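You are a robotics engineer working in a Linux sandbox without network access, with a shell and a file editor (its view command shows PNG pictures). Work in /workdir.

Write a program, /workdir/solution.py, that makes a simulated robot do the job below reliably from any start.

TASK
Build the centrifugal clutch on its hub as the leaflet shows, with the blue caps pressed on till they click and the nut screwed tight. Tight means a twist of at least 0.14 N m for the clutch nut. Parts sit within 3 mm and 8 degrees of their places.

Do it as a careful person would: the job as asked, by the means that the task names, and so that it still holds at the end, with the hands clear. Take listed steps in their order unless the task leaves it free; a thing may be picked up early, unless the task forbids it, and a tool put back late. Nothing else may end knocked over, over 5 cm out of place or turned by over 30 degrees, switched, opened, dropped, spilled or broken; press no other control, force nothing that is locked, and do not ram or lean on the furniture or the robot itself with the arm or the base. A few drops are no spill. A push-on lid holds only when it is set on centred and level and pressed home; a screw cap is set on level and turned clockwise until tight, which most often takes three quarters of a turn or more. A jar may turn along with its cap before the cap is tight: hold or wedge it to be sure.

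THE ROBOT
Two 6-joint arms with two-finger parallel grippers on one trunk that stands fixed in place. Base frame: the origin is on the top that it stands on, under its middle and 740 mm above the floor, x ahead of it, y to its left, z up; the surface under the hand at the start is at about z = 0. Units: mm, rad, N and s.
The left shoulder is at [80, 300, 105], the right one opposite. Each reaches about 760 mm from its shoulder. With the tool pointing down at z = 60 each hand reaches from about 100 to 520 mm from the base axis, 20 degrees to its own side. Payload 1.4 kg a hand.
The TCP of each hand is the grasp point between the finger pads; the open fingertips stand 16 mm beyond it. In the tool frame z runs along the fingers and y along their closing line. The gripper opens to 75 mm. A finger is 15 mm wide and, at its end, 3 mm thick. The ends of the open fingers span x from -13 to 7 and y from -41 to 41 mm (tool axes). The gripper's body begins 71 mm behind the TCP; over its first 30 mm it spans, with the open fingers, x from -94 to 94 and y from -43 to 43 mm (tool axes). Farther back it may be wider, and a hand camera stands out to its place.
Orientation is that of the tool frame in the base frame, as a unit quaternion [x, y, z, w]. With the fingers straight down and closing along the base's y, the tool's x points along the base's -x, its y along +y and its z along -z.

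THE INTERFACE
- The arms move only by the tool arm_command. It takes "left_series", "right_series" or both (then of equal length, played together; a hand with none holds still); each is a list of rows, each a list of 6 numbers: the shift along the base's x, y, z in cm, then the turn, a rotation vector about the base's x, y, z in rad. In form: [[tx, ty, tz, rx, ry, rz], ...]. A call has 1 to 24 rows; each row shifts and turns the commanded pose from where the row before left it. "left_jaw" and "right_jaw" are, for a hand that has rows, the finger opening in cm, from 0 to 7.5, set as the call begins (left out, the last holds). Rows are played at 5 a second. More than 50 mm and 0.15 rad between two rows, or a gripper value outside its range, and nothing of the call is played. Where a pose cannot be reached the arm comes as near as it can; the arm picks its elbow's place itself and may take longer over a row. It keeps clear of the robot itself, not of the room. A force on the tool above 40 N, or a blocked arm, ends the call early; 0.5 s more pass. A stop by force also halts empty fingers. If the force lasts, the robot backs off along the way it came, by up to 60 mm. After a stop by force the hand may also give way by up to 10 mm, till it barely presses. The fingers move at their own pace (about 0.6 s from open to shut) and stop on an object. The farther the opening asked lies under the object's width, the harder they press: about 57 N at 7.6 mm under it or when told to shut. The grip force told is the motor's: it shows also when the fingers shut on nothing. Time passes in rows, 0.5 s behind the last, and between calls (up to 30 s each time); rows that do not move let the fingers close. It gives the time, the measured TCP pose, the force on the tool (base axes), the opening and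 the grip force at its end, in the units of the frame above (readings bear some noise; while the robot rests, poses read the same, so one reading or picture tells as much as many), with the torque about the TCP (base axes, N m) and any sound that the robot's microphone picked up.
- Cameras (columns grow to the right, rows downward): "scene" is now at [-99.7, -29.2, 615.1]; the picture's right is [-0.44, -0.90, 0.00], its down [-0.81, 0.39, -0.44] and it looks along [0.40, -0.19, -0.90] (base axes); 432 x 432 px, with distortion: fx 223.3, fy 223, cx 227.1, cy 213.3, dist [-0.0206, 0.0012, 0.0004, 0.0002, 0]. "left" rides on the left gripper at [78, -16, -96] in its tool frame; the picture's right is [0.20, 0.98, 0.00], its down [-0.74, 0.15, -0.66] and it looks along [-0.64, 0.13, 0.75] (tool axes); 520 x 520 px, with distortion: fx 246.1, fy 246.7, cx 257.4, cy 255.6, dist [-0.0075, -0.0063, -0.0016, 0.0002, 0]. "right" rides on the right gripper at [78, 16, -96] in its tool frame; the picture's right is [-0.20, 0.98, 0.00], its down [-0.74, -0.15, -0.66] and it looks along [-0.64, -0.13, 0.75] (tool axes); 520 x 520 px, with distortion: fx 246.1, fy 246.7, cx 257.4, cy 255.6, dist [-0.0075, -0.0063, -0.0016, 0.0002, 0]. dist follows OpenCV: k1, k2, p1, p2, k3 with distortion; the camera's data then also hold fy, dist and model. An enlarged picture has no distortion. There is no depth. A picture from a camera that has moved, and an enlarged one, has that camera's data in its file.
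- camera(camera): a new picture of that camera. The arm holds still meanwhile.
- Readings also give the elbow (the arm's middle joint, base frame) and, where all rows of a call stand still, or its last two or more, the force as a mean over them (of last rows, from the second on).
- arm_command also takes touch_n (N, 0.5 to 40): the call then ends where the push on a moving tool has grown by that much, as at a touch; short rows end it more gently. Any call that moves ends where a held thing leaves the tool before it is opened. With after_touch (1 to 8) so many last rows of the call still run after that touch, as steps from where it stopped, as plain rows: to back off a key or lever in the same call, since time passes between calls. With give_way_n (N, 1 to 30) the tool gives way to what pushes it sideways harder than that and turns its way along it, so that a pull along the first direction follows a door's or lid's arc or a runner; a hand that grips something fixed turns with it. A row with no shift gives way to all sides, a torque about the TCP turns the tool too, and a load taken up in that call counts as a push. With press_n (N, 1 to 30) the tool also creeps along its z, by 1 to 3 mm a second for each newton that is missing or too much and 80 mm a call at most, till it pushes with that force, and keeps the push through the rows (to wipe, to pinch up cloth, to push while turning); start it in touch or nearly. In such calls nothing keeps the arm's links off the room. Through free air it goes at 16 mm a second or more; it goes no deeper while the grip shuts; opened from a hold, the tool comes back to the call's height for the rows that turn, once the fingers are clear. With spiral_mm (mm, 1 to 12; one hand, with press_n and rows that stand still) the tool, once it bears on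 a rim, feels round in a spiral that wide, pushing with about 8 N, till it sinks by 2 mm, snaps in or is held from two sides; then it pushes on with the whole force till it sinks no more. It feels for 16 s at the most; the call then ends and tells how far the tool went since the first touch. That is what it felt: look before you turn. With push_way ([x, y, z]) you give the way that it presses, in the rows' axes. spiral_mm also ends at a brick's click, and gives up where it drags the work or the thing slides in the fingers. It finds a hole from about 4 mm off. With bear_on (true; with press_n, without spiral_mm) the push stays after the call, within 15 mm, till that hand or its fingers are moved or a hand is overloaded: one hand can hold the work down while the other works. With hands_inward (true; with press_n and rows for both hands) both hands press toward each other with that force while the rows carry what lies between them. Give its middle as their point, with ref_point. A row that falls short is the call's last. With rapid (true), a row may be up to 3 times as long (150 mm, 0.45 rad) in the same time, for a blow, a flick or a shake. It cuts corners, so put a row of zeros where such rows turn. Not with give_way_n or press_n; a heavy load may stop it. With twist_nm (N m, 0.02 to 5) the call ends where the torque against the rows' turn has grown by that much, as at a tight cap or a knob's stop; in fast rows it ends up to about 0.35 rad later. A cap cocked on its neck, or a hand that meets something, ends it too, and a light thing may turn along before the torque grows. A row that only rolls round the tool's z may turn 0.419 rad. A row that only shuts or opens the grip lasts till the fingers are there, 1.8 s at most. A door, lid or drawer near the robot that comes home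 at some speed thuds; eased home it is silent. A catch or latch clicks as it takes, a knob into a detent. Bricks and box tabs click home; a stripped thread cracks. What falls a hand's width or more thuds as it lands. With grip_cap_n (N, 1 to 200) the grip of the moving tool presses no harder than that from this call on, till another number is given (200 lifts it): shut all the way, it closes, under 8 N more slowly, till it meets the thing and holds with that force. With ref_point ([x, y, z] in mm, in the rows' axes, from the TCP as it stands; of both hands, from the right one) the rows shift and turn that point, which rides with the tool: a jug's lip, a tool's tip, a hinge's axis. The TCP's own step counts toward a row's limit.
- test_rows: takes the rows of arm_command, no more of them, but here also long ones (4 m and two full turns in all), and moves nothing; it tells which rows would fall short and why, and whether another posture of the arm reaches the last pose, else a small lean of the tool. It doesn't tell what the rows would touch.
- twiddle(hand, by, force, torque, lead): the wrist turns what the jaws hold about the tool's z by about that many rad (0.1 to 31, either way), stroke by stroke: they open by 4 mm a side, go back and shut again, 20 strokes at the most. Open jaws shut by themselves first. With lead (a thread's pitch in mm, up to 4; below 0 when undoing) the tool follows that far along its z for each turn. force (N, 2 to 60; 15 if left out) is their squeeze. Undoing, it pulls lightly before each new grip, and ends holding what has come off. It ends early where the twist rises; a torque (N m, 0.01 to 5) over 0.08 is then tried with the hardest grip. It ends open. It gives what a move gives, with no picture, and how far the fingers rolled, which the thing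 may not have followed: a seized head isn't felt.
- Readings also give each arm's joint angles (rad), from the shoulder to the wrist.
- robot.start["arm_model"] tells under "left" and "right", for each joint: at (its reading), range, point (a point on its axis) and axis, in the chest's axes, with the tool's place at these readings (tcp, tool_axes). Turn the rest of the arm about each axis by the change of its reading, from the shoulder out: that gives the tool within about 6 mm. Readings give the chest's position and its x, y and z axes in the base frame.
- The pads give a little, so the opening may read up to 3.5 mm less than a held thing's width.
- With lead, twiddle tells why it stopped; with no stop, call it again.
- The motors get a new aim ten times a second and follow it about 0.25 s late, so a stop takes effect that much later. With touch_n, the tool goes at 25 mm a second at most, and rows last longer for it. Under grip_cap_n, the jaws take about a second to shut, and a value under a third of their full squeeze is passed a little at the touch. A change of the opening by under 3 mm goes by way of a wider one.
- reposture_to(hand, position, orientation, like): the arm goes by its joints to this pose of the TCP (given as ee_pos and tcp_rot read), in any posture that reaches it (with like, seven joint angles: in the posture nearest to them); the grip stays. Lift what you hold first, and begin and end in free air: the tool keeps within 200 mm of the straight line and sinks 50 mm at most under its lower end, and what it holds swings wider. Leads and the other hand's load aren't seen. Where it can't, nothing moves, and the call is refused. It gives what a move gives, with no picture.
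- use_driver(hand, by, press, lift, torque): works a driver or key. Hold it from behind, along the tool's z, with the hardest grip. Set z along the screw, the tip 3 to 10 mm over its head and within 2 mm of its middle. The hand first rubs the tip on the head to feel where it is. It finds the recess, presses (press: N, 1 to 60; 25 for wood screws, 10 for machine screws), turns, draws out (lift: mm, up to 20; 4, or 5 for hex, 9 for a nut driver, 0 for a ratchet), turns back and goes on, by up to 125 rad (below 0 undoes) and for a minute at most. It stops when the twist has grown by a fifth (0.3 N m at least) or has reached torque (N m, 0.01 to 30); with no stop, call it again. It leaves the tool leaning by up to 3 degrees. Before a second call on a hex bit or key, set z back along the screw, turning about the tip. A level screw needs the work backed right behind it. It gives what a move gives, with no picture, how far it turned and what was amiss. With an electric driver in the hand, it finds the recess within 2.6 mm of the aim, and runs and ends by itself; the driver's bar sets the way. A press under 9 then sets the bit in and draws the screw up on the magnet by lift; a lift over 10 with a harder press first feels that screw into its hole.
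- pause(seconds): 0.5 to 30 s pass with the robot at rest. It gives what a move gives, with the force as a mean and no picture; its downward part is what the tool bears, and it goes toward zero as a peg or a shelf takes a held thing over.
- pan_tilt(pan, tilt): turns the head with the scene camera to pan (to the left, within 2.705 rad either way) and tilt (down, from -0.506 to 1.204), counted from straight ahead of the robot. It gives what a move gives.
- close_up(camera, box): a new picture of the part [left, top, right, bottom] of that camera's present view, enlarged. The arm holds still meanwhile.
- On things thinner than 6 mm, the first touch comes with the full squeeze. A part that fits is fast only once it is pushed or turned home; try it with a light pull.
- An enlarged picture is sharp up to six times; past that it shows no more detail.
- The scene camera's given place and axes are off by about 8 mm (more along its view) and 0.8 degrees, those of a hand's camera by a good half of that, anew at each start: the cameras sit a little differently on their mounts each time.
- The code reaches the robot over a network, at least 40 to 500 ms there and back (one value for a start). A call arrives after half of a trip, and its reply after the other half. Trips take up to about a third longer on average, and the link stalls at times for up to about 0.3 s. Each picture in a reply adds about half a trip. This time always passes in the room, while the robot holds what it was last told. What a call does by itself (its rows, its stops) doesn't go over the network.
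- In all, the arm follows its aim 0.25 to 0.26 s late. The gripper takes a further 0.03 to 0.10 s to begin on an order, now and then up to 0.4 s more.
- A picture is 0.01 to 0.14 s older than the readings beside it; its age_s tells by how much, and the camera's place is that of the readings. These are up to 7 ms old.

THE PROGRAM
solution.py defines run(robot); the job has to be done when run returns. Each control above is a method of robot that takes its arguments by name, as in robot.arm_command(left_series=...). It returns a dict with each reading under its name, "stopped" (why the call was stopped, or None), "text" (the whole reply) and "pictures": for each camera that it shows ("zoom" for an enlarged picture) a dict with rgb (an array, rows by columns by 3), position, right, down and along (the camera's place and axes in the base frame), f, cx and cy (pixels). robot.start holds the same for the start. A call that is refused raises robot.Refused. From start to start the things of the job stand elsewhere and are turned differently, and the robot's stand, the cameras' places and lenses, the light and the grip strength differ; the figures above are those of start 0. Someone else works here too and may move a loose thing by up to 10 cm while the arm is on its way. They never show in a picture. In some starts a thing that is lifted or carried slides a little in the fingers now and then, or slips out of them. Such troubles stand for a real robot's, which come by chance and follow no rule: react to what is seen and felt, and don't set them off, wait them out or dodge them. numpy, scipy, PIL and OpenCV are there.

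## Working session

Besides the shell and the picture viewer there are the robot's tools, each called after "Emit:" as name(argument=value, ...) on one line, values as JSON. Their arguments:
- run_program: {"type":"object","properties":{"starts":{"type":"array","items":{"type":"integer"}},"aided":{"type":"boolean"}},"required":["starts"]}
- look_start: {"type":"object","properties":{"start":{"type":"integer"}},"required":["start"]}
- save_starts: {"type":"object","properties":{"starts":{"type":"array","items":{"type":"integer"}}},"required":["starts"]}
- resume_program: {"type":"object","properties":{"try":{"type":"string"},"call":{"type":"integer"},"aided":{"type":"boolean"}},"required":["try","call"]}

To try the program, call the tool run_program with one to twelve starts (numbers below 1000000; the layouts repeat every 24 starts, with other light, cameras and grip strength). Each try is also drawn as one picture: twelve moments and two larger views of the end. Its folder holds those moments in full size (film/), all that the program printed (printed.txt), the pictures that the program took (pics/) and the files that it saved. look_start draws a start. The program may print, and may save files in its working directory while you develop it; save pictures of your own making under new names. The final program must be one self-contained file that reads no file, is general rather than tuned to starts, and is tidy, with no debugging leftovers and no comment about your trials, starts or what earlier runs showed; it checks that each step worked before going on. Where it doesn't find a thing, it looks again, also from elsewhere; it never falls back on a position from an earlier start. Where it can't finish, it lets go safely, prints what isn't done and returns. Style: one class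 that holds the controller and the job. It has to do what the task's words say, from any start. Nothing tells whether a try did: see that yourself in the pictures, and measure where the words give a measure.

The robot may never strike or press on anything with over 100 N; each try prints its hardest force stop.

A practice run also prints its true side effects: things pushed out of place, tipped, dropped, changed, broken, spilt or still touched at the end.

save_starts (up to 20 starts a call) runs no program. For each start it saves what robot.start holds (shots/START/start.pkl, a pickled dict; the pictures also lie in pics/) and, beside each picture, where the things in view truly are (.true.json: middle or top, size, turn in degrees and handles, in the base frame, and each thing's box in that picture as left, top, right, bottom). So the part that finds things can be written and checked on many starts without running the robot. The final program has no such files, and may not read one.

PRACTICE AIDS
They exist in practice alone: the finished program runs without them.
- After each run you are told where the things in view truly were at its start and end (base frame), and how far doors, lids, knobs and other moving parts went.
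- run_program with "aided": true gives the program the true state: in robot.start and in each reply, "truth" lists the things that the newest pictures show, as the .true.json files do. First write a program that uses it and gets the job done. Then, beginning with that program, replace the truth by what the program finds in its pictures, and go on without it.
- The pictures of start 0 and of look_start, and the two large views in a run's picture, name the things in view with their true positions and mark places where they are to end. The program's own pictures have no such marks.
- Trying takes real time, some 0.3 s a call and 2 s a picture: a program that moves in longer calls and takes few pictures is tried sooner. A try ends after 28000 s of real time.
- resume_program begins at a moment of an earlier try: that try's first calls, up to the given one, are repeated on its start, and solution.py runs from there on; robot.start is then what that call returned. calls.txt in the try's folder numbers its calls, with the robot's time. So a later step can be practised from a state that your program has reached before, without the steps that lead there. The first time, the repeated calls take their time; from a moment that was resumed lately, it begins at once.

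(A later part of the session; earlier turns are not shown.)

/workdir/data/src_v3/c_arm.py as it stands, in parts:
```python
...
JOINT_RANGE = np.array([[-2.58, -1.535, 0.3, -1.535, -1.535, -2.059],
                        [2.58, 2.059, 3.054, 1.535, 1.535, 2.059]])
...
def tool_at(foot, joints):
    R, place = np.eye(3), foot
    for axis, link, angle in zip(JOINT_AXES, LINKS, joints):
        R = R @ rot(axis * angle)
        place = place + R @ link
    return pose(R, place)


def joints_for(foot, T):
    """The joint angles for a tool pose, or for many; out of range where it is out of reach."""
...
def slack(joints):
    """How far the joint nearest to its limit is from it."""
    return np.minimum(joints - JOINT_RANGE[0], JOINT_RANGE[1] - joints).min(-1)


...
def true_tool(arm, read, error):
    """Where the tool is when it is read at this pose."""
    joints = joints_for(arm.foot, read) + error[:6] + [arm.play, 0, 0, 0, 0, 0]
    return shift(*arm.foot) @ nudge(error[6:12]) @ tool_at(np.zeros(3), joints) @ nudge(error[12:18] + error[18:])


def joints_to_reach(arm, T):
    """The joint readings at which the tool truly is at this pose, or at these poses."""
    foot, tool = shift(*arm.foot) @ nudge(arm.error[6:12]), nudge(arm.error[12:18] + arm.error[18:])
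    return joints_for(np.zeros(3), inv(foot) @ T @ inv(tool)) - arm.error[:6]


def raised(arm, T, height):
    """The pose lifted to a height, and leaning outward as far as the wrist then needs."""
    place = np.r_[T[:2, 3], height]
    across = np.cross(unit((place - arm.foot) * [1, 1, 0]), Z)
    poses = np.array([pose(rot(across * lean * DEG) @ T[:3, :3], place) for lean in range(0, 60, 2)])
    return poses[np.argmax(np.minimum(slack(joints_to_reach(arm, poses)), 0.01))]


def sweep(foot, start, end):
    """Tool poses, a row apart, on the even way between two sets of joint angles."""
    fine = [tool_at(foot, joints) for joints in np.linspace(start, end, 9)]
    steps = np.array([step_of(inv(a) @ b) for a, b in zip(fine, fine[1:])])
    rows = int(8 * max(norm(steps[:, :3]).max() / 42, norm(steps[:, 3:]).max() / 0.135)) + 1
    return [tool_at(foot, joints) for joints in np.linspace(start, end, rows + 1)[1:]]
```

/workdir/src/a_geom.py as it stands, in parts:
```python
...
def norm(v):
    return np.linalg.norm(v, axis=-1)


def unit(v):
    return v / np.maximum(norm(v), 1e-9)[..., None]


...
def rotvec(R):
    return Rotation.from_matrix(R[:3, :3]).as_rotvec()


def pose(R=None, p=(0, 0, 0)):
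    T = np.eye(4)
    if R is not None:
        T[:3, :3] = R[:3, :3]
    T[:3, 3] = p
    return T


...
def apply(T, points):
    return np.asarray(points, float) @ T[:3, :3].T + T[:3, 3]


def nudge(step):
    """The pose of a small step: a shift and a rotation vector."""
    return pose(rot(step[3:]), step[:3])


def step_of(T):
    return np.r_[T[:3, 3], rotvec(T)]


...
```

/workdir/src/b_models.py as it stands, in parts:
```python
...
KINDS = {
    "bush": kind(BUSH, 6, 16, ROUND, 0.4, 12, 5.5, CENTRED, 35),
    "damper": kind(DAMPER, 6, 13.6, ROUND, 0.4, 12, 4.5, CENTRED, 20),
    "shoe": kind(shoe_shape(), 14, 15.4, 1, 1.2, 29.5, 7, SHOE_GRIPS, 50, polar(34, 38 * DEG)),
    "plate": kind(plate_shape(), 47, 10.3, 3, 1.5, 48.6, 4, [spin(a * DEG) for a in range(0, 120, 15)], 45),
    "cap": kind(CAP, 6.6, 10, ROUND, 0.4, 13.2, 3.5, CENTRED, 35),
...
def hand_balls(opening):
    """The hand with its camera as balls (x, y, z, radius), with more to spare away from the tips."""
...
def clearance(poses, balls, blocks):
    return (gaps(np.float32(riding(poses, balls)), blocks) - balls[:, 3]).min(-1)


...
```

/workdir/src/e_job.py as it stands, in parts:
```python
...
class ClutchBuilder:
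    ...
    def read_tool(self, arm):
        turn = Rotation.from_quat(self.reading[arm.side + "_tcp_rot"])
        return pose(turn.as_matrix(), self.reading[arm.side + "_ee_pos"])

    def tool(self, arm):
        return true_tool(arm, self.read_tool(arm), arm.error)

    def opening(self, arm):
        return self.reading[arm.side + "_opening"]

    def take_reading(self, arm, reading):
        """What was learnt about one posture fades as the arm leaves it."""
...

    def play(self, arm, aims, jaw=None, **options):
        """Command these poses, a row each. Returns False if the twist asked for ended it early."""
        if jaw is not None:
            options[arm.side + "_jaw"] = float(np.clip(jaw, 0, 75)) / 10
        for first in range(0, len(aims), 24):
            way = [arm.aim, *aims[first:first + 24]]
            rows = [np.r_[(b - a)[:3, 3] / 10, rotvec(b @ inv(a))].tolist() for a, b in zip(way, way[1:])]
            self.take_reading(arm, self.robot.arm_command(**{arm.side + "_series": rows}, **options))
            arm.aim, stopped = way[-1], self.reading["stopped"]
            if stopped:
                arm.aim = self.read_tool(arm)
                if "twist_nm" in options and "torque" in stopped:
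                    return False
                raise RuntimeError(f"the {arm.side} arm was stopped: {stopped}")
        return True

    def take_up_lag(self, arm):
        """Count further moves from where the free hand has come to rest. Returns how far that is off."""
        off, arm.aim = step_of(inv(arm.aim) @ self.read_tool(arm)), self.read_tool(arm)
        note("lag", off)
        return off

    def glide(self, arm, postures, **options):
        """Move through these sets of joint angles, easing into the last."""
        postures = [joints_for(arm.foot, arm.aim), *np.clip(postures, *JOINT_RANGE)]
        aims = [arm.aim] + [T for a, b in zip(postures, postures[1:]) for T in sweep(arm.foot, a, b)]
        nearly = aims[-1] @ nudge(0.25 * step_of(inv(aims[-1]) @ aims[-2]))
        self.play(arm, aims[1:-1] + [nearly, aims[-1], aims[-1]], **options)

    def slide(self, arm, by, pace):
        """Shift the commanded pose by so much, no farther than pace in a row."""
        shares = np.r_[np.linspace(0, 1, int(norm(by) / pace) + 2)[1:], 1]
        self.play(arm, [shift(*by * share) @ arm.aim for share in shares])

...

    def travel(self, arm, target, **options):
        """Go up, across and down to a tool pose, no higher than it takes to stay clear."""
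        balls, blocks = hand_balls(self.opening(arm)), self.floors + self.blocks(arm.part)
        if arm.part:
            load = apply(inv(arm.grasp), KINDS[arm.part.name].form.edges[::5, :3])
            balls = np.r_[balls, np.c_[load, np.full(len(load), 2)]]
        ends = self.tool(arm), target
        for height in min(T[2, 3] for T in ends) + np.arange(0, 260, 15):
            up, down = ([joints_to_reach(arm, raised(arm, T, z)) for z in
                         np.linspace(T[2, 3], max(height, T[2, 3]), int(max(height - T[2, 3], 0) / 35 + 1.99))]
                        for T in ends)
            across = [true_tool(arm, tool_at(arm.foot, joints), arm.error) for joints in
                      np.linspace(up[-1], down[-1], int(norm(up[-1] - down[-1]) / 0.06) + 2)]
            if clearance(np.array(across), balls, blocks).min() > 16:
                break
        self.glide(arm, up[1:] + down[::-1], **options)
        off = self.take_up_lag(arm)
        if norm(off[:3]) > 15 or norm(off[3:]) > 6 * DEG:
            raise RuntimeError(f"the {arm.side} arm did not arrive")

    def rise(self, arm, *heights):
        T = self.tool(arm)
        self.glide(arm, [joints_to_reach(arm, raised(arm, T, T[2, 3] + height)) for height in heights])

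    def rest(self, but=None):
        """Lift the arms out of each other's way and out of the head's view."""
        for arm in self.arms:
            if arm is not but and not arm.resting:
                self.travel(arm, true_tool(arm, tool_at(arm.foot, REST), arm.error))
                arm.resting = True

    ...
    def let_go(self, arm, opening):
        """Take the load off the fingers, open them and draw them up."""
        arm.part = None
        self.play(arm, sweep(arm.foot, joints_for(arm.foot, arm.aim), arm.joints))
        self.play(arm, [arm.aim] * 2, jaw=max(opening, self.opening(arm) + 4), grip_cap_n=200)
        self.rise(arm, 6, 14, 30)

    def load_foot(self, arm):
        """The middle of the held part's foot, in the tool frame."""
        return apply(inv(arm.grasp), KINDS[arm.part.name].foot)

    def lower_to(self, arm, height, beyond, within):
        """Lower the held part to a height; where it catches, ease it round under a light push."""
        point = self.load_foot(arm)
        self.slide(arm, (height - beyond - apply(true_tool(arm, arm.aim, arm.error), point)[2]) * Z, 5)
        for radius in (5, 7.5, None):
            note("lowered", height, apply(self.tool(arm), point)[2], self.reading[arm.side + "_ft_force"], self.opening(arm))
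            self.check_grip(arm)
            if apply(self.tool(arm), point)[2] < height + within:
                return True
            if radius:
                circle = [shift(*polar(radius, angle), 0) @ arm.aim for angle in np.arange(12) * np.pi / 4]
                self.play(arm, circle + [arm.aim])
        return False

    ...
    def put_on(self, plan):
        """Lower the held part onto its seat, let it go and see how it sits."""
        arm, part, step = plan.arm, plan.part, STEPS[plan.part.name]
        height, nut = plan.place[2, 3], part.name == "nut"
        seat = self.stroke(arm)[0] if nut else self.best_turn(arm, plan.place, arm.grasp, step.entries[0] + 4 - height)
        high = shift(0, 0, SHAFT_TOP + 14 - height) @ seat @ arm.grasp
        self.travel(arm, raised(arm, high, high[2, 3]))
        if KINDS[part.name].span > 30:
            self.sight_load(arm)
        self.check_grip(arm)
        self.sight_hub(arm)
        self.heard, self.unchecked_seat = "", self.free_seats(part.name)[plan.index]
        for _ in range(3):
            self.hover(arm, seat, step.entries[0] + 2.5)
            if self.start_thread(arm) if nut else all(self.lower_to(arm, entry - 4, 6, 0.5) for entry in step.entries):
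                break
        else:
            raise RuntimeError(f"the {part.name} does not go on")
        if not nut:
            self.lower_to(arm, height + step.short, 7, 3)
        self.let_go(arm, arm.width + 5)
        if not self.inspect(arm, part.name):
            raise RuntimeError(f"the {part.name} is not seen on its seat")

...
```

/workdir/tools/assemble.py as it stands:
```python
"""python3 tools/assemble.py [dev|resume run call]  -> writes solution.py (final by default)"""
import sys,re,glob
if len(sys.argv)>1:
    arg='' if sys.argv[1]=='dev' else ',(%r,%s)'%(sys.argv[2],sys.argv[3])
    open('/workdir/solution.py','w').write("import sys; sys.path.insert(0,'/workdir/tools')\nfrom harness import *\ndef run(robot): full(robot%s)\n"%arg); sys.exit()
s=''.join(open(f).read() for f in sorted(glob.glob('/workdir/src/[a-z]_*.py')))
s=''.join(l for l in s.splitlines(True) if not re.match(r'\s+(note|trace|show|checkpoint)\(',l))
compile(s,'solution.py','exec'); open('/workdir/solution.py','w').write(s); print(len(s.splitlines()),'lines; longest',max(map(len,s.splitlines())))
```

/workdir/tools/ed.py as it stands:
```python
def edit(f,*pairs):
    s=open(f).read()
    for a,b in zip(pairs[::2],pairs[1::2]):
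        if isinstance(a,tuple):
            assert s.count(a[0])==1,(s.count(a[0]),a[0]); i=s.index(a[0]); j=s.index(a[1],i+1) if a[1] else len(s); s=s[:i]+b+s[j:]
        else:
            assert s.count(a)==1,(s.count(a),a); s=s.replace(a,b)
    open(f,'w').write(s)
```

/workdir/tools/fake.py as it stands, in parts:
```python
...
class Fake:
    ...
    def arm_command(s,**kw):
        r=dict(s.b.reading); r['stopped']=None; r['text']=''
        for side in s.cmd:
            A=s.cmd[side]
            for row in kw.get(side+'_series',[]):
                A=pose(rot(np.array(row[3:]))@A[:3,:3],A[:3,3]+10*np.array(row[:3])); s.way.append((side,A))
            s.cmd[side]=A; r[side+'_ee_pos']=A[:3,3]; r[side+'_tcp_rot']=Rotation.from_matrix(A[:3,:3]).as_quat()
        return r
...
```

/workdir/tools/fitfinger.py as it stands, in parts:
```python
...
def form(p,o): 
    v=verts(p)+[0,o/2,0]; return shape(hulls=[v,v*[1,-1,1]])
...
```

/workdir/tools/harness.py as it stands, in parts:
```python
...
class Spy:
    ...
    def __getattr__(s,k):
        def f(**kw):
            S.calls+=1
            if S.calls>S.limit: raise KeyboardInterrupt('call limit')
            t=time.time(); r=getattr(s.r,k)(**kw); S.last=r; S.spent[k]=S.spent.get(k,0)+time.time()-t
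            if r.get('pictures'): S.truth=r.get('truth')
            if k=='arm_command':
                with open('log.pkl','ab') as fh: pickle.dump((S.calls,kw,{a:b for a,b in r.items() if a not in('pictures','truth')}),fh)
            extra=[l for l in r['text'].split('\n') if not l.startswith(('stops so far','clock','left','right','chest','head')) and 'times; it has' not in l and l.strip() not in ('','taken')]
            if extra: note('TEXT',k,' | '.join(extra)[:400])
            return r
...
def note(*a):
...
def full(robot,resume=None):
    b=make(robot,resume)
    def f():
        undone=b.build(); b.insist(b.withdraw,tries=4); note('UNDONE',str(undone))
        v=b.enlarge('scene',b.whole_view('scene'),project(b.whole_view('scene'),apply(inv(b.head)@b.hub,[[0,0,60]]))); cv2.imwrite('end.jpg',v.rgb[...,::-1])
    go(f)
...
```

```bash
cd /workdir; cp -r src data/src_v4; python3 - <<'E'
import sys; sys.path.insert(0,'tools')
from ed import edit
edit('src/c_arm.py',
('def raised(','def sweep('),'''def raised(arm, T, height, spare=0.01):
    """The pose lifted to a height, and leaning outward till the joints have so much to spare, as read and truly."""
    place = np.r_[T[:2, 3], height]
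    across = np.cross(unit((place - arm.foot) * [1, 1, 0]), Z)
    poses = np.array([pose(rot(across * lean * DEG) @ T[:3, :3], place) for lean in range(0, 60, 2)])
    least = np.minimum(slack(joints_to_reach(arm, poses)), slack(joints_for(arm.foot, poses)) + 0.03)
    return poses[np.minimum(least, spare).argmax()]


''')
edit('src/e_job.py',
('    def play(','    def slide('),'''    def play(self, arm, aims, jaw=None, **options):
        """Command these poses, a row each. Returns False if a twist or the arm's reach ended it early."""
        if jaw is not None:
            options[arm.side + "_jaw"] = float(np.clip(jaw, 0, 75)) / 10
        for first in range(0, len(aims), 24):
            way = [arm.aim, *aims[first:first + 24]]
            rows = [np.r_[(b - a)[:3, 3] / 10, rotvec(b @ inv(a))].tolist() for a, b in zip(way, way[1:])]
            self.take_reading(arm, self.robot.arm_command(**{arm.side + "_series": rows}, **options))
            arm.aim, stopped = way[-1], self.reading["stopped"]
            if stopped or "out of reach" in self.reading["text"]:
                self.take_up_lag(arm)
                if stopped and not ("twist_nm" in options and "torque" in stopped):
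                    raise RuntimeError(f"the {arm.side} arm was stopped: {stopped}")
                return False
        return True

    def take_up_lag(self, arm):
        """Count further moves from where the hand has come to rest."""
        note("lag", step_of(inv(arm.aim) @ self.read_tool(arm)))
        arm.aim = self.read_tool(arm)

    def relax(self, arm):
        """Command the hand to where it is, so that it pushes on nothing."""
        self.play(arm, sweep(arm.foot, joints_for(arm.foot, arm.aim), arm.joints))

    def glide(self, arm, postures, **options):
        """Move through these sets of joint angles, easing into the last."""
        postures = [joints_for(arm.foot, arm.aim), *np.clip(postures, *JOINT_RANGE)]
        aims = [arm.aim] + [T for a, b in zip(postures, postures[1:]) for T in sweep(arm.foot, a, b)]
        nearly = aims[-1] @ nudge(0.25 * step_of(inv(aims[-1]) @ aims[-2]))
        return self.play(arm, aims[1:-1] + [nearly, aims[-1], aims[-1]], **options)

''',
('    def travel(','    def rise('),'''    def route(self, arm, target, spare):
        """Postures that lead up, across and down to a tool pose, no higher than it takes to stay clear."""
        balls, blocks = hand_balls(self.opening(arm)), self.floors + self.blocks(arm.part)
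        if arm.part:
            load = apply(inv(arm.grasp), KINDS[arm.part.name].form.edges[::5, :3])
            balls = np.r_[balls, np.c_[load, np.full(len(load), 2)]]
        ends = self.tool(arm), target
        for height in min(T[2, 3] for T in ends) + np.arange(0, 260, 15):
            up, down = ([joints_to_reach(arm, raised(arm, T, z, spare)) for z in
                         np.linspace(T[2, 3], max(height, T[2, 3]), int(max(height - T[2, 3], 0) / 35 + 1.99))]
                        for T in ends)
            across = [true_tool(arm, tool_at(arm.foot, joints), arm.error) for joints in
                      np.linspace(up[-1], down[-1], int(norm(up[-1] - down[-1]) / 0.06) + 2)]
            if clearance(np.array(across), balls, blocks).min() > 16:
                break
        return up[1:] + down[::-1]

    def travel(self, arm, target, **options):
        if not any(self.glide(arm, self.route(arm, target, spare), **options) for spare in (0.01, 0.07, 0.15)):
            raise RuntimeError(f"the {arm.side} arm does not reach its goal")
        lag = step_of(inv(arm.aim) @ self.read_tool(arm))
        if norm(lag[:3]) > (25 if arm.part else 15) or norm(lag[3:]) > 6 * DEG:
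            note("LAG", lag)
            self.relax(arm)
            raise RuntimeError(f"the {arm.side} arm is held back")
        self.take_up_lag(arm)

''',
'''        self.play(arm, sweep(arm.foot, joints_for(arm.foot, arm.aim), arm.joints))
        self.play(arm, [arm.aim] * 2, jaw=max(opening, self.opening(arm) + 4), grip_cap_n=200)
        self.rise(arm, 6, 14, 30)
''','''        self.relax(arm)
        self.play(arm, [arm.aim] * 2, jaw=max(opening, self.opening(arm) + 4), grip_cap_n=200)
        self.rise(arm, 6, 14, 30)
        self.take_up_lag(arm)
''',
'''        point = self.load_foot(arm)
        self.slide(arm, (height''','''        point = self.load_foot(arm)
        above = apply(self.tool(arm), point)
        self.slide(arm, (height''',
'''            if apply(self.tool(arm), point)[2] < height + within:
                return True
''','''            foot = apply(self.tool(arm), point)
            if foot[2] < height + within:
                return norm((foot - above)[:2]) < 7
''',
'''for entry in step.entries):
                break
''','''for entry in step.entries):
                break
            self.rise(arm, 0, 10)
''')
edit('tools/harness.py',"if not l.startswith(('stops so far','clock','left','right','chest','head'))","if not l.startswith(('stops so far','clock','left_','right_','left joints allow','right joints allow','chest','head'))")
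E
python3 tools/assemble.py dev; cat src/b_models.py | sed -n 60,268p
```

```text
def turns_of(count):
    return np.array([spin(2 * np.pi * k / count) for k in range(count)])


def kind(form, radius, height, turns, grain, width, tip, grips, force, foot=(0, 0)):
    """A kind of part. It looks the same in so many turns about its axis and is searched for with
    that grain. The fingers close on that width with that force, their tips so high above its
    foot; each grip gives the place between them and the direction of the hand's camera."""
    centre = np.r_[foot, height / 2]
    return Record(form=form, radius=radius, height=height, turns=turns_of(turns), grain=grain, width=width,
                  force=force, foot=np.r_[foot, 0], middle=centre, span=norm(form.edges[:, :3] - centre).max(),
                  grips=[shift(0, 0, tip) @ grip for grip in grips])


ROUND, CENTRED = 36, [np.eye(4)]
BUSH = sleeve(6.0, 16.15, 1.0, 5.19, 0.7, 4.33)
DAMPER = sleeve(6.02, 13.55, 0.85, 4.93, 1.1, 2.83)
CAP = sleeve(6.64, 10.03, 1.1, 5.66, 0, 4.45, closed=True)
WASHER = sleeve(13.97, 2.94, 0.55, 13.56, 0.2, 6.0)
BEARING = join(tube(11.43, 0, 48.1), *[rim(r, z) for r in (11.52, 8.3) for z in (0, 48.1)])
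NUT = join(prism(polar(11.07, 60 * np.arange(6) * DEG), 0, 15, 1), rim(5.25, 15), rim(5.25, 0))
SHOE_GRIPS = [spin(a * DEG) @ shift(36.9, 0, 0) @ spin(b * DEG) for a in (26, 38, 50) for b in (90, -90)]
KINDS = {
    "bush": kind(BUSH, 6, 16, ROUND, 0.4, 12, 5.5, CENTRED, 35),
    "damper": kind(DAMPER, 6, 13.6, ROUND, 0.4, 12, 4.5, CENTRED, 20),
    "shoe": kind(shoe_shape(), 14, 15.4, 1, 1.2, 29.5, 7, SHOE_GRIPS, 50, polar(34, 38 * DEG)),
    "plate": kind(plate_shape(), 47, 10.3, 3, 1.5, 48.6, 4, [spin(a * DEG) for a in range(0, 120, 15)], 45),
    "cap": kind(CAP, 6.6, 10, ROUND, 0.4, 13.2, 3.5, CENTRED, 35),
    "bearing": kind(BEARING, 11.4, 48, ROUND, 0.8, 22.8, 26, CENTRED, 35),
    "drum": kind(drum_shape(), 55.5, 47.5, 12, 1.5, 44.5, 36.5, [spin(15 * DEG)], 55),
    "washer": kind(WASHER, 14, 2.9, ROUND, 0.6, 28, 0.2, CENTRED, 30),
    "nut": kind(NUT, 11, 15, 6, 0.6, 19, 5, CENTRED, 45),
}
SPINDLE = spindle_shape()
HUB = join(SPINDLE, slab(*BASE))
JIG = join(HUB, slab(*BOARD))
LEAFLET = join(line([140, -210, 265], [0, -210, 3], 4), line([0, -210, 3], [0, 210, 3], 4),
               line([0, 210, 3], [140, 210, 265], 4))

# The leaflet's steps: each part's seats on the hub, the heights at which its foot meets a pin or
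# a shoulder on the way down, and how far above its seat the fingers have to stop.
ON_PINS = turns_of(3)
STEPS = {name: Record(seats=seats, entries=entries, short=short) for name, seats, entries, short in [
    ("bush", ON_PINS @ shift(PIN_CIRCLE, 0, DISC_TOP), [LONG_PIN_TOP], 0),
    ("damper", ON_PINS @ spin(60 * DEG) @ shift(PIN_CIRCLE, 0, DISC_TOP), [SHORT_PIN_TOP], 0),
    ("shoe", ON_PINS @ shift(0, 0, DISC_TOP), [55.1], 5),
    ("plate", [shift(0, 0, 55.1)], [LONG_PIN_TOP], 0),
    ("cap", ON_PINS @ shift(PIN_CIRCLE, 0, 57.5), [LONG_PIN_TOP], 3),
    ("bearing", [shift(0, 0, 41.3)], [SHAFT_TOP, 89], 0),
    ("drum", [shift(0, 0, 41.3)], [89.4, 58], 0),
    ("washer", [shift(0, 0, 89.3)], [SHAFT_TOP], 4),
    ("nut", [shift(0, 0, 92.4)], [SHAFT_TOP], 9),
]}
PITCH = 1.5
TIGHT = 0.3  # N m: twice what the nut needs, as the torque is only reckoned from the motors

# One finger in the tool frame, with y counted from its pad: the tip and the wider root.
FINGER_TIP = np.array([[4.72, 0, 15.75], [4.72, 2.84, 15.75], [-6.9, 0, 15.75], [-6.9, 2.84, 15.75],
                       [4.67, 0, -14], [4.67, 8.26, -14], [-30.3, 0, -14], [-30.3, 7, -14]])
FINGER_ROOT = np.r_[FINGER_TIP[4:], [[6.5, 0, -62], [6.5, 21, -62], [-68, 0, -62], [-68, 19, -62]]]
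PALM = np.array([[x, y, z] for x in (-90, 8) for y in (-46, 46) for z in (-62, -100)])
BETWEEN_TIPS = np.array([-1.1, 0, 15.75])
DEEPER = shift(0, 0, 2.5)  # the fingertips reach past the middle of what is round between them
GAZE = np.array([-0.37, 0, 0.93])  # a direction in which the hand's camera sees past the fingers


def both_fingers(corners, opening):
    corners = corners + Y * opening / 2
    return [corners, corners * [1, -1, 1]]


def leaning(lean, place=(0, 0, 0)):
    """The tool's pose with its fingertips at a place, pointing down but for a lean about their closing line."""
    return pose(rot(Y * lean) @ rot(X * np.pi), place) @ shift(*-BETWEEN_TIPS)


def upright_grasps(part, leans):
    """The ways to take a standing part: the tool's poses in its frame as it is taken and put, the
    width between the pads, and what speaks against each. A pad bridges a shoe's hollow side, so
    there the middle between its slanting edges has to lie on the grip."""
    sort = KINDS[part.name]
    for grip in sort.grips:
        for lean in np.array(leans) * DEG:
            grasp = grip @ leaning(lean, X * (3.4 - 9.7 * lean) * (part.name == "shoe"))
            yield Record(taking=sort.turns @ grasp, putting=grasp, width=sort.width, cost=3 * lean ** 2)


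def righting_grasps(part):
    """The same for a tipped part. The hand takes it leaning one way and sets it down leaning the
    other, near enough to upright for it to fall on its foot; one on its head comes to lie."""
    sort, turns = KINDS[part.name], turns_of(ROUND)
    tall = sort.height > 30
    if part.name != "cap":
        turns = np.r_[turns, pose(rot(X * np.pi), Z * sort.height) @ turns]
    level = turns[np.abs((part.pose @ turns)[:, 2, 1]) < 0.1]
    for first, second, way in product((26, 32, 38), np.array([33, 38]) + 8 * tall, (DEG, -DEG)):
        taking, putting = (leaning((tipping(part.pose) - lean) * way, sort.middle + 14 * tall * Z) @ DEEPER
                           for lean in (first, 90 - second))
        yield Record(taking=level @ taking, putting=putting, width=sort.width, cost=(76 + 8 * tall - first - second) ** 2 / 60)


def end_grasps(part):
    """The same for a lying part that is carried by its two ends to where it can be righted."""
    sort = KINDS[part.name]
    for way in (1, -1):
        grasp = pose(rot(X * way * np.pi / 2), sort.middle) @ leaning(0) @ DEEPER
        yield Record(taking=sort.turns @ grasp, putting=grasp, width=sort.height, cost=1)


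def hand_balls(opening):
    """The hand with its camera as balls (x, y, z, radius), with more to spare away from the tips."""
    points = []
    for hull, levels in ((FINGER_TIP, (0, 0.3, 0.65)), (FINGER_ROOT, (0, 0.25, 0.5, 0.75, 1))):
        for level in levels:
            a, b, c, d = hull[:4] + level * (hull[4:] - hull[:4])
            points += [a, c, *np.linspace(b, d, 3 + int(norm(d - b) / 14))]
    points = np.vstack([*both_fingers(np.array(points), opening), PALM])
    bulges = [[85, 0, -104, 36], [40, 0, -120, 16], [-44, 0, -135, 40], [-44, 0, -175, 55]]
    return np.r_[np.c_[points, 0.03 * norm(points - BETWEEN_TIPS)], bulges]


# ---------------------------------------------------------------- room to move
# A block is an upright box with rounded corners: x, y, top, corner radius, half length, half width, yaw.

def block(at, top, radius, half=(0, 0), yaw=0):
    return [*at[:2], top, radius, *half, yaw]


def middle(part):
    return apply(part.pose, KINDS[part.name].middle)


def tipping(T):
    """0 for a part that stands, 90 for one that lies and 180 for one on its head."""
    return 90 * round(angle_between(T[:3, 2], Z) / (90 * DEG))


def upright(part):
    return not tipping(part.pose)


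def solid_blocks(form, T):
    return [block(top, top[2], solid.radius) for solid in form.solids for top in apply(T, [[*solid.at, solid.z1]])]


def part_blocks(part):
    sort = KINDS[part.name]
    if part.name == "shoe":
        cores = np.c_[polar(38, np.linspace(0, 76, 5) * DEG), np.full(5, sort.height / 2)]
    elif part.pose[2, 2] < 0.99:
        cores = np.outer([0.2, 0.5, 0.8], Z * sort.height)
    else:
        return solid_blocks(sort.form, part.pose)
    top = apply(part.pose, sort.form.edges[:, :3])[:, 2].max()
    return [block(core, top, sort.radius) for core in apply(part.pose, cores)]


def gaps(points, blocks):
    """The distance of each point from the nearest block, negative inside one."""
    least = np.full(points.shape[:-1], 999.0)
    low, high = points.reshape(-1, 3).min(0), points.reshape(-1, 3).max(0)
    for x, y, top, radius, length, width, yaw in blocks:
        if norm(np.clip([x, y, min(top, high[2])], low, high) - [x, y, min(top, high[2])]) > radius + length + width + 40:
            continue
        dx, dy = points[..., 0] - x, points[..., 1] - y
        if length:
            u = np.abs(dx * np.cos(yaw) + dy * np.sin(yaw)) - length
            v = np.abs(dy * np.cos(yaw) - dx * np.sin(yaw)) - width
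            beside = np.maximum(u, v) - radius
        else:
            beside = np.hypot(dx, dy) - radius
        least = np.minimum(least, np.maximum(beside, points[..., 2] - top))
    return least


def riding(poses, balls):
    """For each tool pose, the middles of the balls that ride on the tool."""
    return balls[:, :3] @ np.swapaxes(poses[..., :3, :3], -1, -2) + poses[..., None, :3, 3]


def clearance(poses, balls, blocks):
    return (gaps(np.float32(riding(poses, balls)), blocks) - balls[:, 3]).min(-1)


def crowding(room):
    """A cost that fades with room and has no end below -1."""
    return np.where(room > -1, 4 * np.exp(-np.maximum(room, -1)), np.inf)


def cheapest(plans):
    return min(plans, key=lambda plan: plan.cost, default=Record(cost=np.inf))


def scenery_blocks(leaflet):
    """The leaning leaflet as a flight of steps, and the feet of the robot's mast and arms."""
    steps = [block(apply(leaflet, [150 + x, 0, 0]), 1.9 * x + 38, 0, (150, 210), heading(leaflet[:, 0]))
             for x in range(0, 140, 20)]
    feet = [each for foot in ARM_FEET.values() for each in (block(foot, 4, 0, (38, 102)), block(foot, 140, 40))]
    return steps + feet + [block((-5, 0), 15, 62)]


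def jig_blocks(hub):
    """The floors that parts may rest on, and the things that stick out of them."""
    base = hub @ spin(BASE_YAW)
    slabs = [block(apply(base, [x, y, 0]), top, 0, half, heading(base[:, 0])) for x, y, *half, top in (BASE, BOARD, RAILS)]
    studs = [block(apply(base, [x, y, 0]), top, radius) for x, y, radius, top in STUDS]
    return [block((0, 0), 0, 5000), *slabs[:2]], slabs[2:] + studs + solid_blocks(SPINDLE, hub @ shift(0, 0, 1))
```

Emit:
run_program(starts=[96,99,100,101,102,104,105,107,108])

```text
start 96: the program ran to its end; ended at 1203 s after 704 calls; force stops 0; side effects: none; picture: runs/046_start96/film.png
truly, at the start (base frame, mm): clutch shoe middle [165.0, -340.0, 8.0], turned -107.0 degrees; clutch shoe middle [434.0, -150.0, 8.0], turned 77.0 degrees; bronze pivot bush middle [255.0, 162.0, 17.0], turned -33.0 degrees; clutch shoe middle [249.0, -364.0, 8.0], turned -4.0 degrees; side plate middle [129.0, -520.0, 6.0], turned 174.0 degrees; needle bearing middle [311.0, -258.0, 24.0], turned 56.0 degrees; sprocket drum middle [451.0, -295.0, 24.0], turned 9.0 degrees; thrust washer middle [313.0, 38.0, 16.0], turned -103.0 degrees; blue retaining cap middle [250.0, 111.0, 14.0], turned -120.0 degrees; blue retaining cap middle [106.0, 170.0, 5.0], turned 134.0 degrees; clutch nut middle [264.0, -263.0, 8.0], turned 19.0 degrees; hand cleaner tin middle [665.0, 270.0, 50.0], turned -100.0 degrees; clutch leaflet middle [629.0, -130.0, 133.0], turned -90.0 degrees; rusty recoil spring middle [570.0, 520.0, 7.0], turned -90.0 degrees; gasket set carton middle [675.0, -630.0, 55.0], turned -94.0 degrees
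truly, at the end (base frame, mm): sprocket drum middle [310.0, -131.0, 65.0], turned 14.0 degrees; thrust washer middle [310.0, -130.0, 91.0], turned -37.0 degrees; clutch nut middle [310.0, -130.0, 100.0], turned 159.0 degrees
Trying again: the shoe is not where it was seen.

start 99: the program ran to its end; ended at 1156 s after 709 calls; force stops 0; side effects: none; picture: runs/046_start99/film.png
truly, at the start (base frame, mm): bronze pivot bush middle [469.0, 302.0, 8.0], turned -119.0 degrees; clutch shoe middle [161.0, 61.0, 8.0], turned -128.0 degrees; bronze pivot bush middle [377.0, 289.0, 8.0], turned 11.0 degrees; clutch shoe middle [439.0, 219.0, 8.0], turned -52.0 degrees; bronze pivot bush middle [359.0, 116.0, 16.0], turned 139.0 degrees; clutch shoe middle [400.0, 19.0, 8.0], turned 89.0 degrees; side plate middle [146.0, -103.0, 6.0], turned -102.0 degrees; needle bearing middle [319.0, 576.0, 24.0], turned -157.0 degrees; sprocket drum middle [458.0, -172.0, 24.0], turned 43.0 degrees; thrust washer middle [333.0, 348.0, 11.0], turned -112.0 degrees; blue retaining cap middle [430.0, 354.0, 5.0], turned -75.0 degrees; blue retaining cap middle [309.0, 402.0, 14.0], turned -84.0 degrees; clutch nut middle [486.0, 437.0, 8.0], turned -46.0 degrees; thick head washer middle [345.0, -443.0, 19.0], turned -90.0 degrees; cylinder head middle [445.0, -455.0, 12.0], turned -90.0 degrees; thick head washer middle [345.0, -491.0, 19.0], turned -90.0 degrees
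truly, at the end (base frame, mm): needle bearing middle [310.0, 170.0, 65.0], turned 154.0 degrees; sprocket drum middle [310.0, 171.0, 65.0], turned 164.0 degrees; thrust washer middle [310.0, 169.0, 91.0], turned -138.0 degrees; clutch nut middle [310.0, 170.0, 100.0], turned -20.0 degrees
Trying again: no hand can take a damper.
Trying again: the right arm is held back.

start 100: the program ran to its end; ended at 830 s after 647 calls; force stops 0; side effects: none; picture: runs/046_start100/film.png
truly, at the start (base frame, mm): bronze pivot bush middle [244.0, -540.0, 8.0], turned 84.0 degrees; rubber damper middle [533.0, -561.0, 16.0], turned 14.0 degrees; clutch shoe middle [412.0, -479.0, 8.0], turned -98.0 degrees; rubber damper middle [330.0, -599.0, 7.0], turned -86.0 degrees; clutch shoe middle [527.0, -364.0, 8.0], turned 177.0 degrees; bronze pivot bush middle [453.0, -560.0, 17.0], turned 60.0 degrees; rubber damper middle [257.0, -418.0, 15.0], turned 164.0 degrees; clutch shoe middle [311.0, -233.0, 8.0], turned -28.0 degrees; side plate middle [341.0, -41.0, 6.0], turned -81.0 degrees; needle bearing middle [631.0, -353.0, 24.0], turned -59.0 degrees; sprocket drum middle [-46.0, -181.0, 24.0], turned -67.0 degrees; thrust washer middle [500.0, -506.0, 11.0], turned 107.0 degrees; blue retaining cap middle [261.0, -498.0, 5.0], turned 52.0 degrees; blue retaining cap middle [143.0, -465.0, 5.0], turned 27.0 degrees; blue retaining cap middle [177.0, -399.0, 5.0], turned -47.0 degrees; clutch nut middle [725.0, -522.0, 8.0], turned 8.0 degrees
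truly, at the end (base frame, mm): side plate middle [341.0, -41.0, 6.0], turned -81.0 degrees; needle bearing middle [631.0, -353.0, 24.0], turned -59.0 degrees; sprocket drum middle [-46.0, -181.0, 24.0], turned -67.0 degrees; thrust washer middle [500.0, -506.0, 11.0], turned 107.0 degrees; clutch nut middle [725.0, -522.0, 8.0], turned 8.0 degrees; thick head washer middle [-133.0, -1.0, 19.0], turned 135.0 degrees; copper head gasket middle [-83.0, 72.0, 18.0], turned 135.0 degrees; thick head washer middle [-167.0, 33.0, 19.0], turned 135.0 degrees; cylinder head middle [-212.0, -64.0, 12.0], turned 135.0 degrees; thick head washer middle [-201.0, 66.0, 19.0], turned 135.0 degrees; green base gasket middle [-161.0, 150.0, 18.0], turned 135.0 degrees; finned cylinder middle [-295.0, 19.0, 28.0], turned 135.0 degrees; gasket set carton middle [-286.0, -315.0, 55.0], turned 131.0 degrees
Trying again: no plate is to be seen.
Trying again: the right arm does not reach its goal.
Trying again: the right arm does not reach its goal.
Trying again: the right arm does not reach its goal.

start 101: the program ran to its end; ended at 828 s after 602 calls; force stops 1, the hardest at 46 N; side effects: none; picture: runs/046_start101/film.png
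truly, at the start (base frame, mm): rubber damper middle [420.0, 238.0, 7.0], turned 68.0 degrees; clutch shoe middle [442.0, 20.0, 8.0], turned 41.0 degrees; bronze pivot bush middle [358.0, 280.0, 17.0], turned 82.0 degrees; clutch shoe middle [143.0, 3.0, 8.0], turned -4.0 degrees; rubber damper middle [312.0, -152.0, 7.0], turned 152.0 degrees; clutch shoe middle [125.0, -128.0, 8.0], turned 173.0 degrees; side plate middle [228.0, -375.0, 6.0], turned 85.0 degrees; needle bearing middle [224.0, 62.0, 24.0], turned 63.0 degrees; sprocket drum middle [370.0, -339.0, 24.0], turned 118.0 degrees; thrust washer middle [306.0, 181.0, 15.0], turned -68.0 degrees; blue retaining cap middle [360.0, 353.0, 5.0], turned 176.0 degrees; clutch nut middle [422.0, 125.0, 8.0], turned -105.0 degrees; hand cleaner tin middle [665.0, 370.0, 50.0], turned -100.0 degrees; clutch leaflet middle [608.0, -27.0, 133.0], turned -93.0 degrees; gasket set carton middle [675.0, -530.0, 55.0], turned -94.0 degrees; cylinder head middle [445.0, -655.0, 12.0], turned -90.0 degrees
truly, at the end (base frame, mm): rubber damper middle [301.0, 7.0, 46.0], turned 56.0 degrees; bronze pivot bush middle [337.0, -4.0, 47.0], turned 32.0 degrees; needle bearing middle [310.0, -30.0, 65.0], turned 38.0 degrees; sprocket drum middle [309.0, -31.0, 65.0], turned -136.0 degrees; thrust washer middle [311.0, -30.0, 91.0], turned -95.0 degrees; blue retaining cap middle [337.0, -4.0, 63.0], turned 29.0 degrees; clutch nut middle [310.0, -30.0, 100.0], turned -68.0 degrees
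Trying again: the left arm was stopped: stopped in row 1 (left hand): the force on the tool passed its limit at 46 N (the readings are from after the stop); the commanded pose is now the measured one.

start 102: the program ran to its end; ended at 861 s after 646 calls; force stops 0; side effects: none; picture: runs/046_start102/film.png
truly, at the start (base frame, mm): bronze pivot bush middle [324.0, 267.0, 8.0], turned 84.0 degrees; clutch shoe middle [166.0, -59.0, 8.0], turned -35.0 degrees; bronze pivot bush middle [438.0, 107.0, 8.0], turned 79.0 degrees; rubber damper middle [418.0, -76.0, 7.0], turned -89.0 degrees; clutch shoe middle [159.0, -163.0, 8.0], turned 2.0 degrees; bronze pivot bush middle [296.0, -255.0, 8.0], turned -61.0 degrees; clutch shoe middle [468.0, -191.0, 8.0], turned -38.0 degrees; side plate middle [213.0, -448.0, 6.0], turned -131.0 degrees; needle bearing middle [469.0, -11.0, 24.0], turned 22.0 degrees; sprocket drum middle [390.0, -397.0, 24.0], turned -130.0 degrees; thrust washer middle [275.0, 34.0, 16.0], turned -95.0 degrees; blue retaining cap middle [469.0, 163.0, 5.0], turned -75.0 degrees; clutch nut middle [330.0, 110.0, 17.0], turned -32.0 degrees; hand cleaner tin middle [665.0, 270.0, 50.0], turned -100.0 degrees; clutch leaflet middle [629.0, -130.0, 133.0], turned -90.0 degrees; rusty recoil spring middle [570.0, 520.0, 7.0], turned -90.0 degrees
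truly, at the end (base frame, mm): bronze pivot bush middle [337.0, -104.0, 47.0], turned 28.0 degrees; bronze pivot bush middle [274.0, -120.0, 47.0], turned 29.0 degrees; sprocket drum middle [309.0, -130.0, 65.0], turned -106.0 degrees; thrust washer middle [310.0, -130.0, 91.0], turned -16.0 degrees; blue retaining cap middle [319.0, -166.0, 63.0], turned -112.0 degrees; clutch nut middle [310.0, -130.0, 100.0], turned 160.0 degrees
Trying again: the right arm cannot hold the bearing level over its seat.

start 104: the program ran to its end; ended at 879 s after 614 calls; force stops 0; side effects: none; picture: runs/046_start104/film.png
truly, at the start (base frame, mm): clutch shoe middle [116.0, -147.0, 8.0], turned 97.0 degrees; rubber damper middle [470.0, 89.0, 7.0], turned 102.0 degrees; clutch shoe middle [290.0, -242.0, 8.0], turned 131.0 degrees; clutch shoe middle [347.0, -415.0, 8.0], turned 50.0 degrees; side plate middle [201.0, -364.0, 6.0], turned 2.0 degrees; needle bearing middle [140.0, 122.0, 24.0], turned -28.0 degrees; sprocket drum middle [427.0, -201.0, 24.0], turned -107.0 degrees; thrust washer middle [249.0, 86.0, 11.0], turned -86.0 degrees; clutch nut middle [328.0, 321.0, 8.0], turned 18.0 degrees; hand cleaner tin middle [665.0, 320.0, 50.0], turned -100.0 degrees; clutch leaflet middle [615.0, -68.0, 133.0], turned -92.0 degrees; rusty recoil spring middle [570.0, 570.0, 7.0], turned -90.0 degrees; scrap tray middle [170.0, 565.0, 14.0], turned -90.0 degrees; gasket set carton middle [675.0, -580.0, 55.0], turned -94.0 degrees
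truly, at the end (base frame, mm): rubber damper middle [301.0, -43.0, 46.0], turned 79.0 degrees; sprocket drum middle [309.0, -81.0, 65.0], turned -136.0 degrees; thrust washer middle [310.0, -81.0, 91.0], turned -155.0 degrees; clutch nut middle [310.0, -80.0, 100.0], turned 47.0 degrees

start 105: the program ran to its end; ended at 1857 s after 1000 calls; force stops 0; side effects: none; picture: runs/046_start105/film.png
truly, at the start (base frame, mm): rubber damper middle [411.0, 148.0, 7.0], turned 27.0 degrees; clutch shoe middle [444.0, -29.0, 8.0], turned 7.0 degrees; bronze pivot bush middle [468.0, 144.0, 8.0], turned -96.0 degrees; rubber damper middle [250.0, 419.0, 6.0], turned -176.0 degrees; clutch shoe middle [260.0, -73.0, 8.0], turned -53.0 degrees; rubber damper middle [449.0, 41.0, 7.0], turned -128.0 degrees; clutch shoe middle [352.0, -77.0, 8.0], turned 19.0 degrees; side plate middle [157.0, -189.0, 6.0], turned 77.0 degrees; needle bearing middle [225.0, 134.0, 24.0], turned -80.0 degrees; sprocket drum middle [393.0, -267.0, 24.0], turned 21.0 degrees; thrust washer middle [316.0, 277.0, 11.0], turned -68.0 degrees; blue retaining cap middle [510.0, 323.0, 5.0], turned -167.0 degrees; blue retaining cap middle [412.0, 83.0, 5.0], turned -101.0 degrees; blue retaining cap middle [255.0, 374.0, 14.0], turned -164.0 degrees; clutch nut middle [192.0, 281.0, 8.0], turned 176.0 degrees; cylinder head middle [445.0, -555.0, 12.0], turned -90.0 degrees
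truly, at the end (base frame, mm): clutch shoe middle [280.0, 56.0, 47.0], turned 150.0 degrees; clutch shoe middle [313.0, 102.0, 47.0], turned 30.0 degrees; clutch shoe middle [337.0, 52.0, 47.0], turned -91.0 degrees; side plate middle [309.0, 70.0, 61.0], turned 150.0 degrees; needle bearing middle [225.0, 134.0, 24.0], turned -80.0 degrees; sprocket drum middle [393.0, -267.0, 24.0], turned 21.0 degrees; thrust washer middle [316.0, 277.0, 11.0], turned -68.0 degrees; blue retaining cap middle [589.0, 307.0, 5.0], turned -179.0 degrees; blue retaining cap middle [274.0, 80.0, 63.0], turned -45.0 degrees; blue retaining cap middle [319.0, 34.0, 63.0], turned 160.0 degrees; clutch nut middle [192.0, 281.0, 8.0], turned 176.0 degrees; clutch leaflet middle [602.0, 60.0, 133.0], turned -91.0 degrees
Trying again: the cap does not go on.
Trying again: the cap is not where it was seen.
Trying again: the fingers do not get round the cap.
Trying again: no cap is to be seen.
Trying again: no cap is to be seen.

start 107: the program ran to its end; ended at 1163 s after 681 calls; force stops 0; side effects: none; picture: runs/046_start107/film.png
truly, at the start (base frame, mm): bronze pivot bush middle [396.0, 385.0, 6.0], turned -98.0 degrees; rubber damper middle [397.0, 187.0, 7.0], turned 135.0 degrees; clutch shoe middle [447.0, 71.0, 8.0], turned -82.0 degrees; rubber damper middle [445.0, 245.0, 7.0], turned 147.0 degrees; clutch shoe middle [160.0, 66.0, 8.0], turned -8.0 degrees; bronze pivot bush middle [453.0, 372.0, 8.0], turned -74.0 degrees; clutch shoe middle [413.0, -66.0, 8.0], turned -112.0 degrees; side plate middle [290.0, -149.0, 6.0], turned -43.0 degrees; needle bearing middle [442.0, 191.0, 24.0], turned -114.0 degrees; sprocket drum middle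 [502.0, -233.0, 24.0], turned -100.0 degrees; thrust washer middle [251.0, 243.0, 11.0], turned -95.0 degrees; blue retaining cap middle [308.0, 309.0, 14.0], turned 77.0 degrees; blue retaining cap middle [398.0, 154.0, 5.0], turned -149.0 degrees; clutch nut middle [239.0, 173.0, 8.0], turned 175.0 degrees; clutch leaflet middle [593.0, 138.0, 133.0], turned -91.0 degrees; cylinder head middle [445.0, -555.0, 12.0], turned -90.0 degrees
truly, at the end (base frame, mm): bronze pivot bush middle [274.0, 80.0, 47.0], turned 124.0 degrees; rubber damper middle [301.0, 107.0, 46.0], turned 59.0 degrees; needle bearing middle [310.0, 70.0, 65.0], turned 30.0 degrees; sprocket drum middle [310.0, 70.0, 65.0], turned -16.0 degrees; thrust washer middle [310.0, 69.0, 91.0], turned 138.0 degrees; clutch nut middle [310.0, 70.0, 100.0], turned -156.0 degrees
Trying again: the fingers do not get round the damper.
Trying again: the drum is not where it was seen.

start 108: the program ran to its end; ended at 1197 s after 905 calls; force stops 0; side effects: none; picture: runs/046_start108/film.png
truly, at the start (base frame, mm): bronze pivot bush middle [206.0, 26.0, 8.0], turned 101.0 degrees; clutch shoe middle [137.0, 31.0, 8.0], turned -158.0 degrees; bronze pivot bush middle [275.0, 208.0, 17.0], turned 168.0 degrees; rubber damper middle [289.0, 313.0, 16.0], turned -23.0 degrees; clutch shoe middle [448.0, 138.0, 8.0], turned -111.0 degrees; bronze pivot bush middle [309.0, 157.0, 6.0], turned -175.0 degrees; rubber damper middle [414.0, 303.0, 7.0], turned -119.0 degrees; clutch shoe middle [502.0, -182.0, 8.0], turned 54.0 degrees; side plate middle [229.0, -111.0, 6.0], turned -133.0 degrees; needle bearing middle [395.0, -46.0, 24.0], turned 72.0 degrees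; sprocket drum middle [374.0, -333.0, 24.0], turned 41.0 degrees; thrust washer middle [316.0, 240.0, 16.0], turned -95.0 degrees; blue retaining cap middle [360.0, 167.0, 5.0], turned 103.0 degrees; blue retaining cap middle [271.0, 440.0, 5.0], turned -164.0 degrees; clutch nut middle [340.0, -52.0, 8.0], turned 73.0 degrees; clutch leaflet middle [615.0, 130.0, 133.0], turned -90.0 degrees
truly, at the end (base frame, mm): bronze pivot bush middle [337.0, 96.0, 47.0], turned 125.0 degrees; clutch shoe middle [313.0, 103.0, 47.0], turned 29.0 degrees; bronze pivot bush middle [319.0, 33.0, 47.0], turned -135.0 degrees; clutch shoe middle [280.0, 57.0, 47.0], turned 150.0 degrees; bronze pivot bush middle [274.0, 80.0, 47.0], turned 60.0 degrees; side plate middle [310.0, 70.0, 61.0], turned -89.0 degrees; needle bearing middle [310.0, 70.0, 65.0], turned 108.0 degrees; sprocket drum middle [310.0, 70.0, 65.0], turned 134.0 degrees; thrust washer middle [310.0, 71.0, 91.0], turned 171.0 degrees; blue retaining cap middle [274.0, 80.0, 63.0], turned -137.0 degrees; clutch nut middle [310.0, 70.0, 100.0], turned 137.0 degrees
Trying again: the bush is not where it was seen.
Trying again: the cap does not go on.
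Trying again: the right hand does not find the hub.
```

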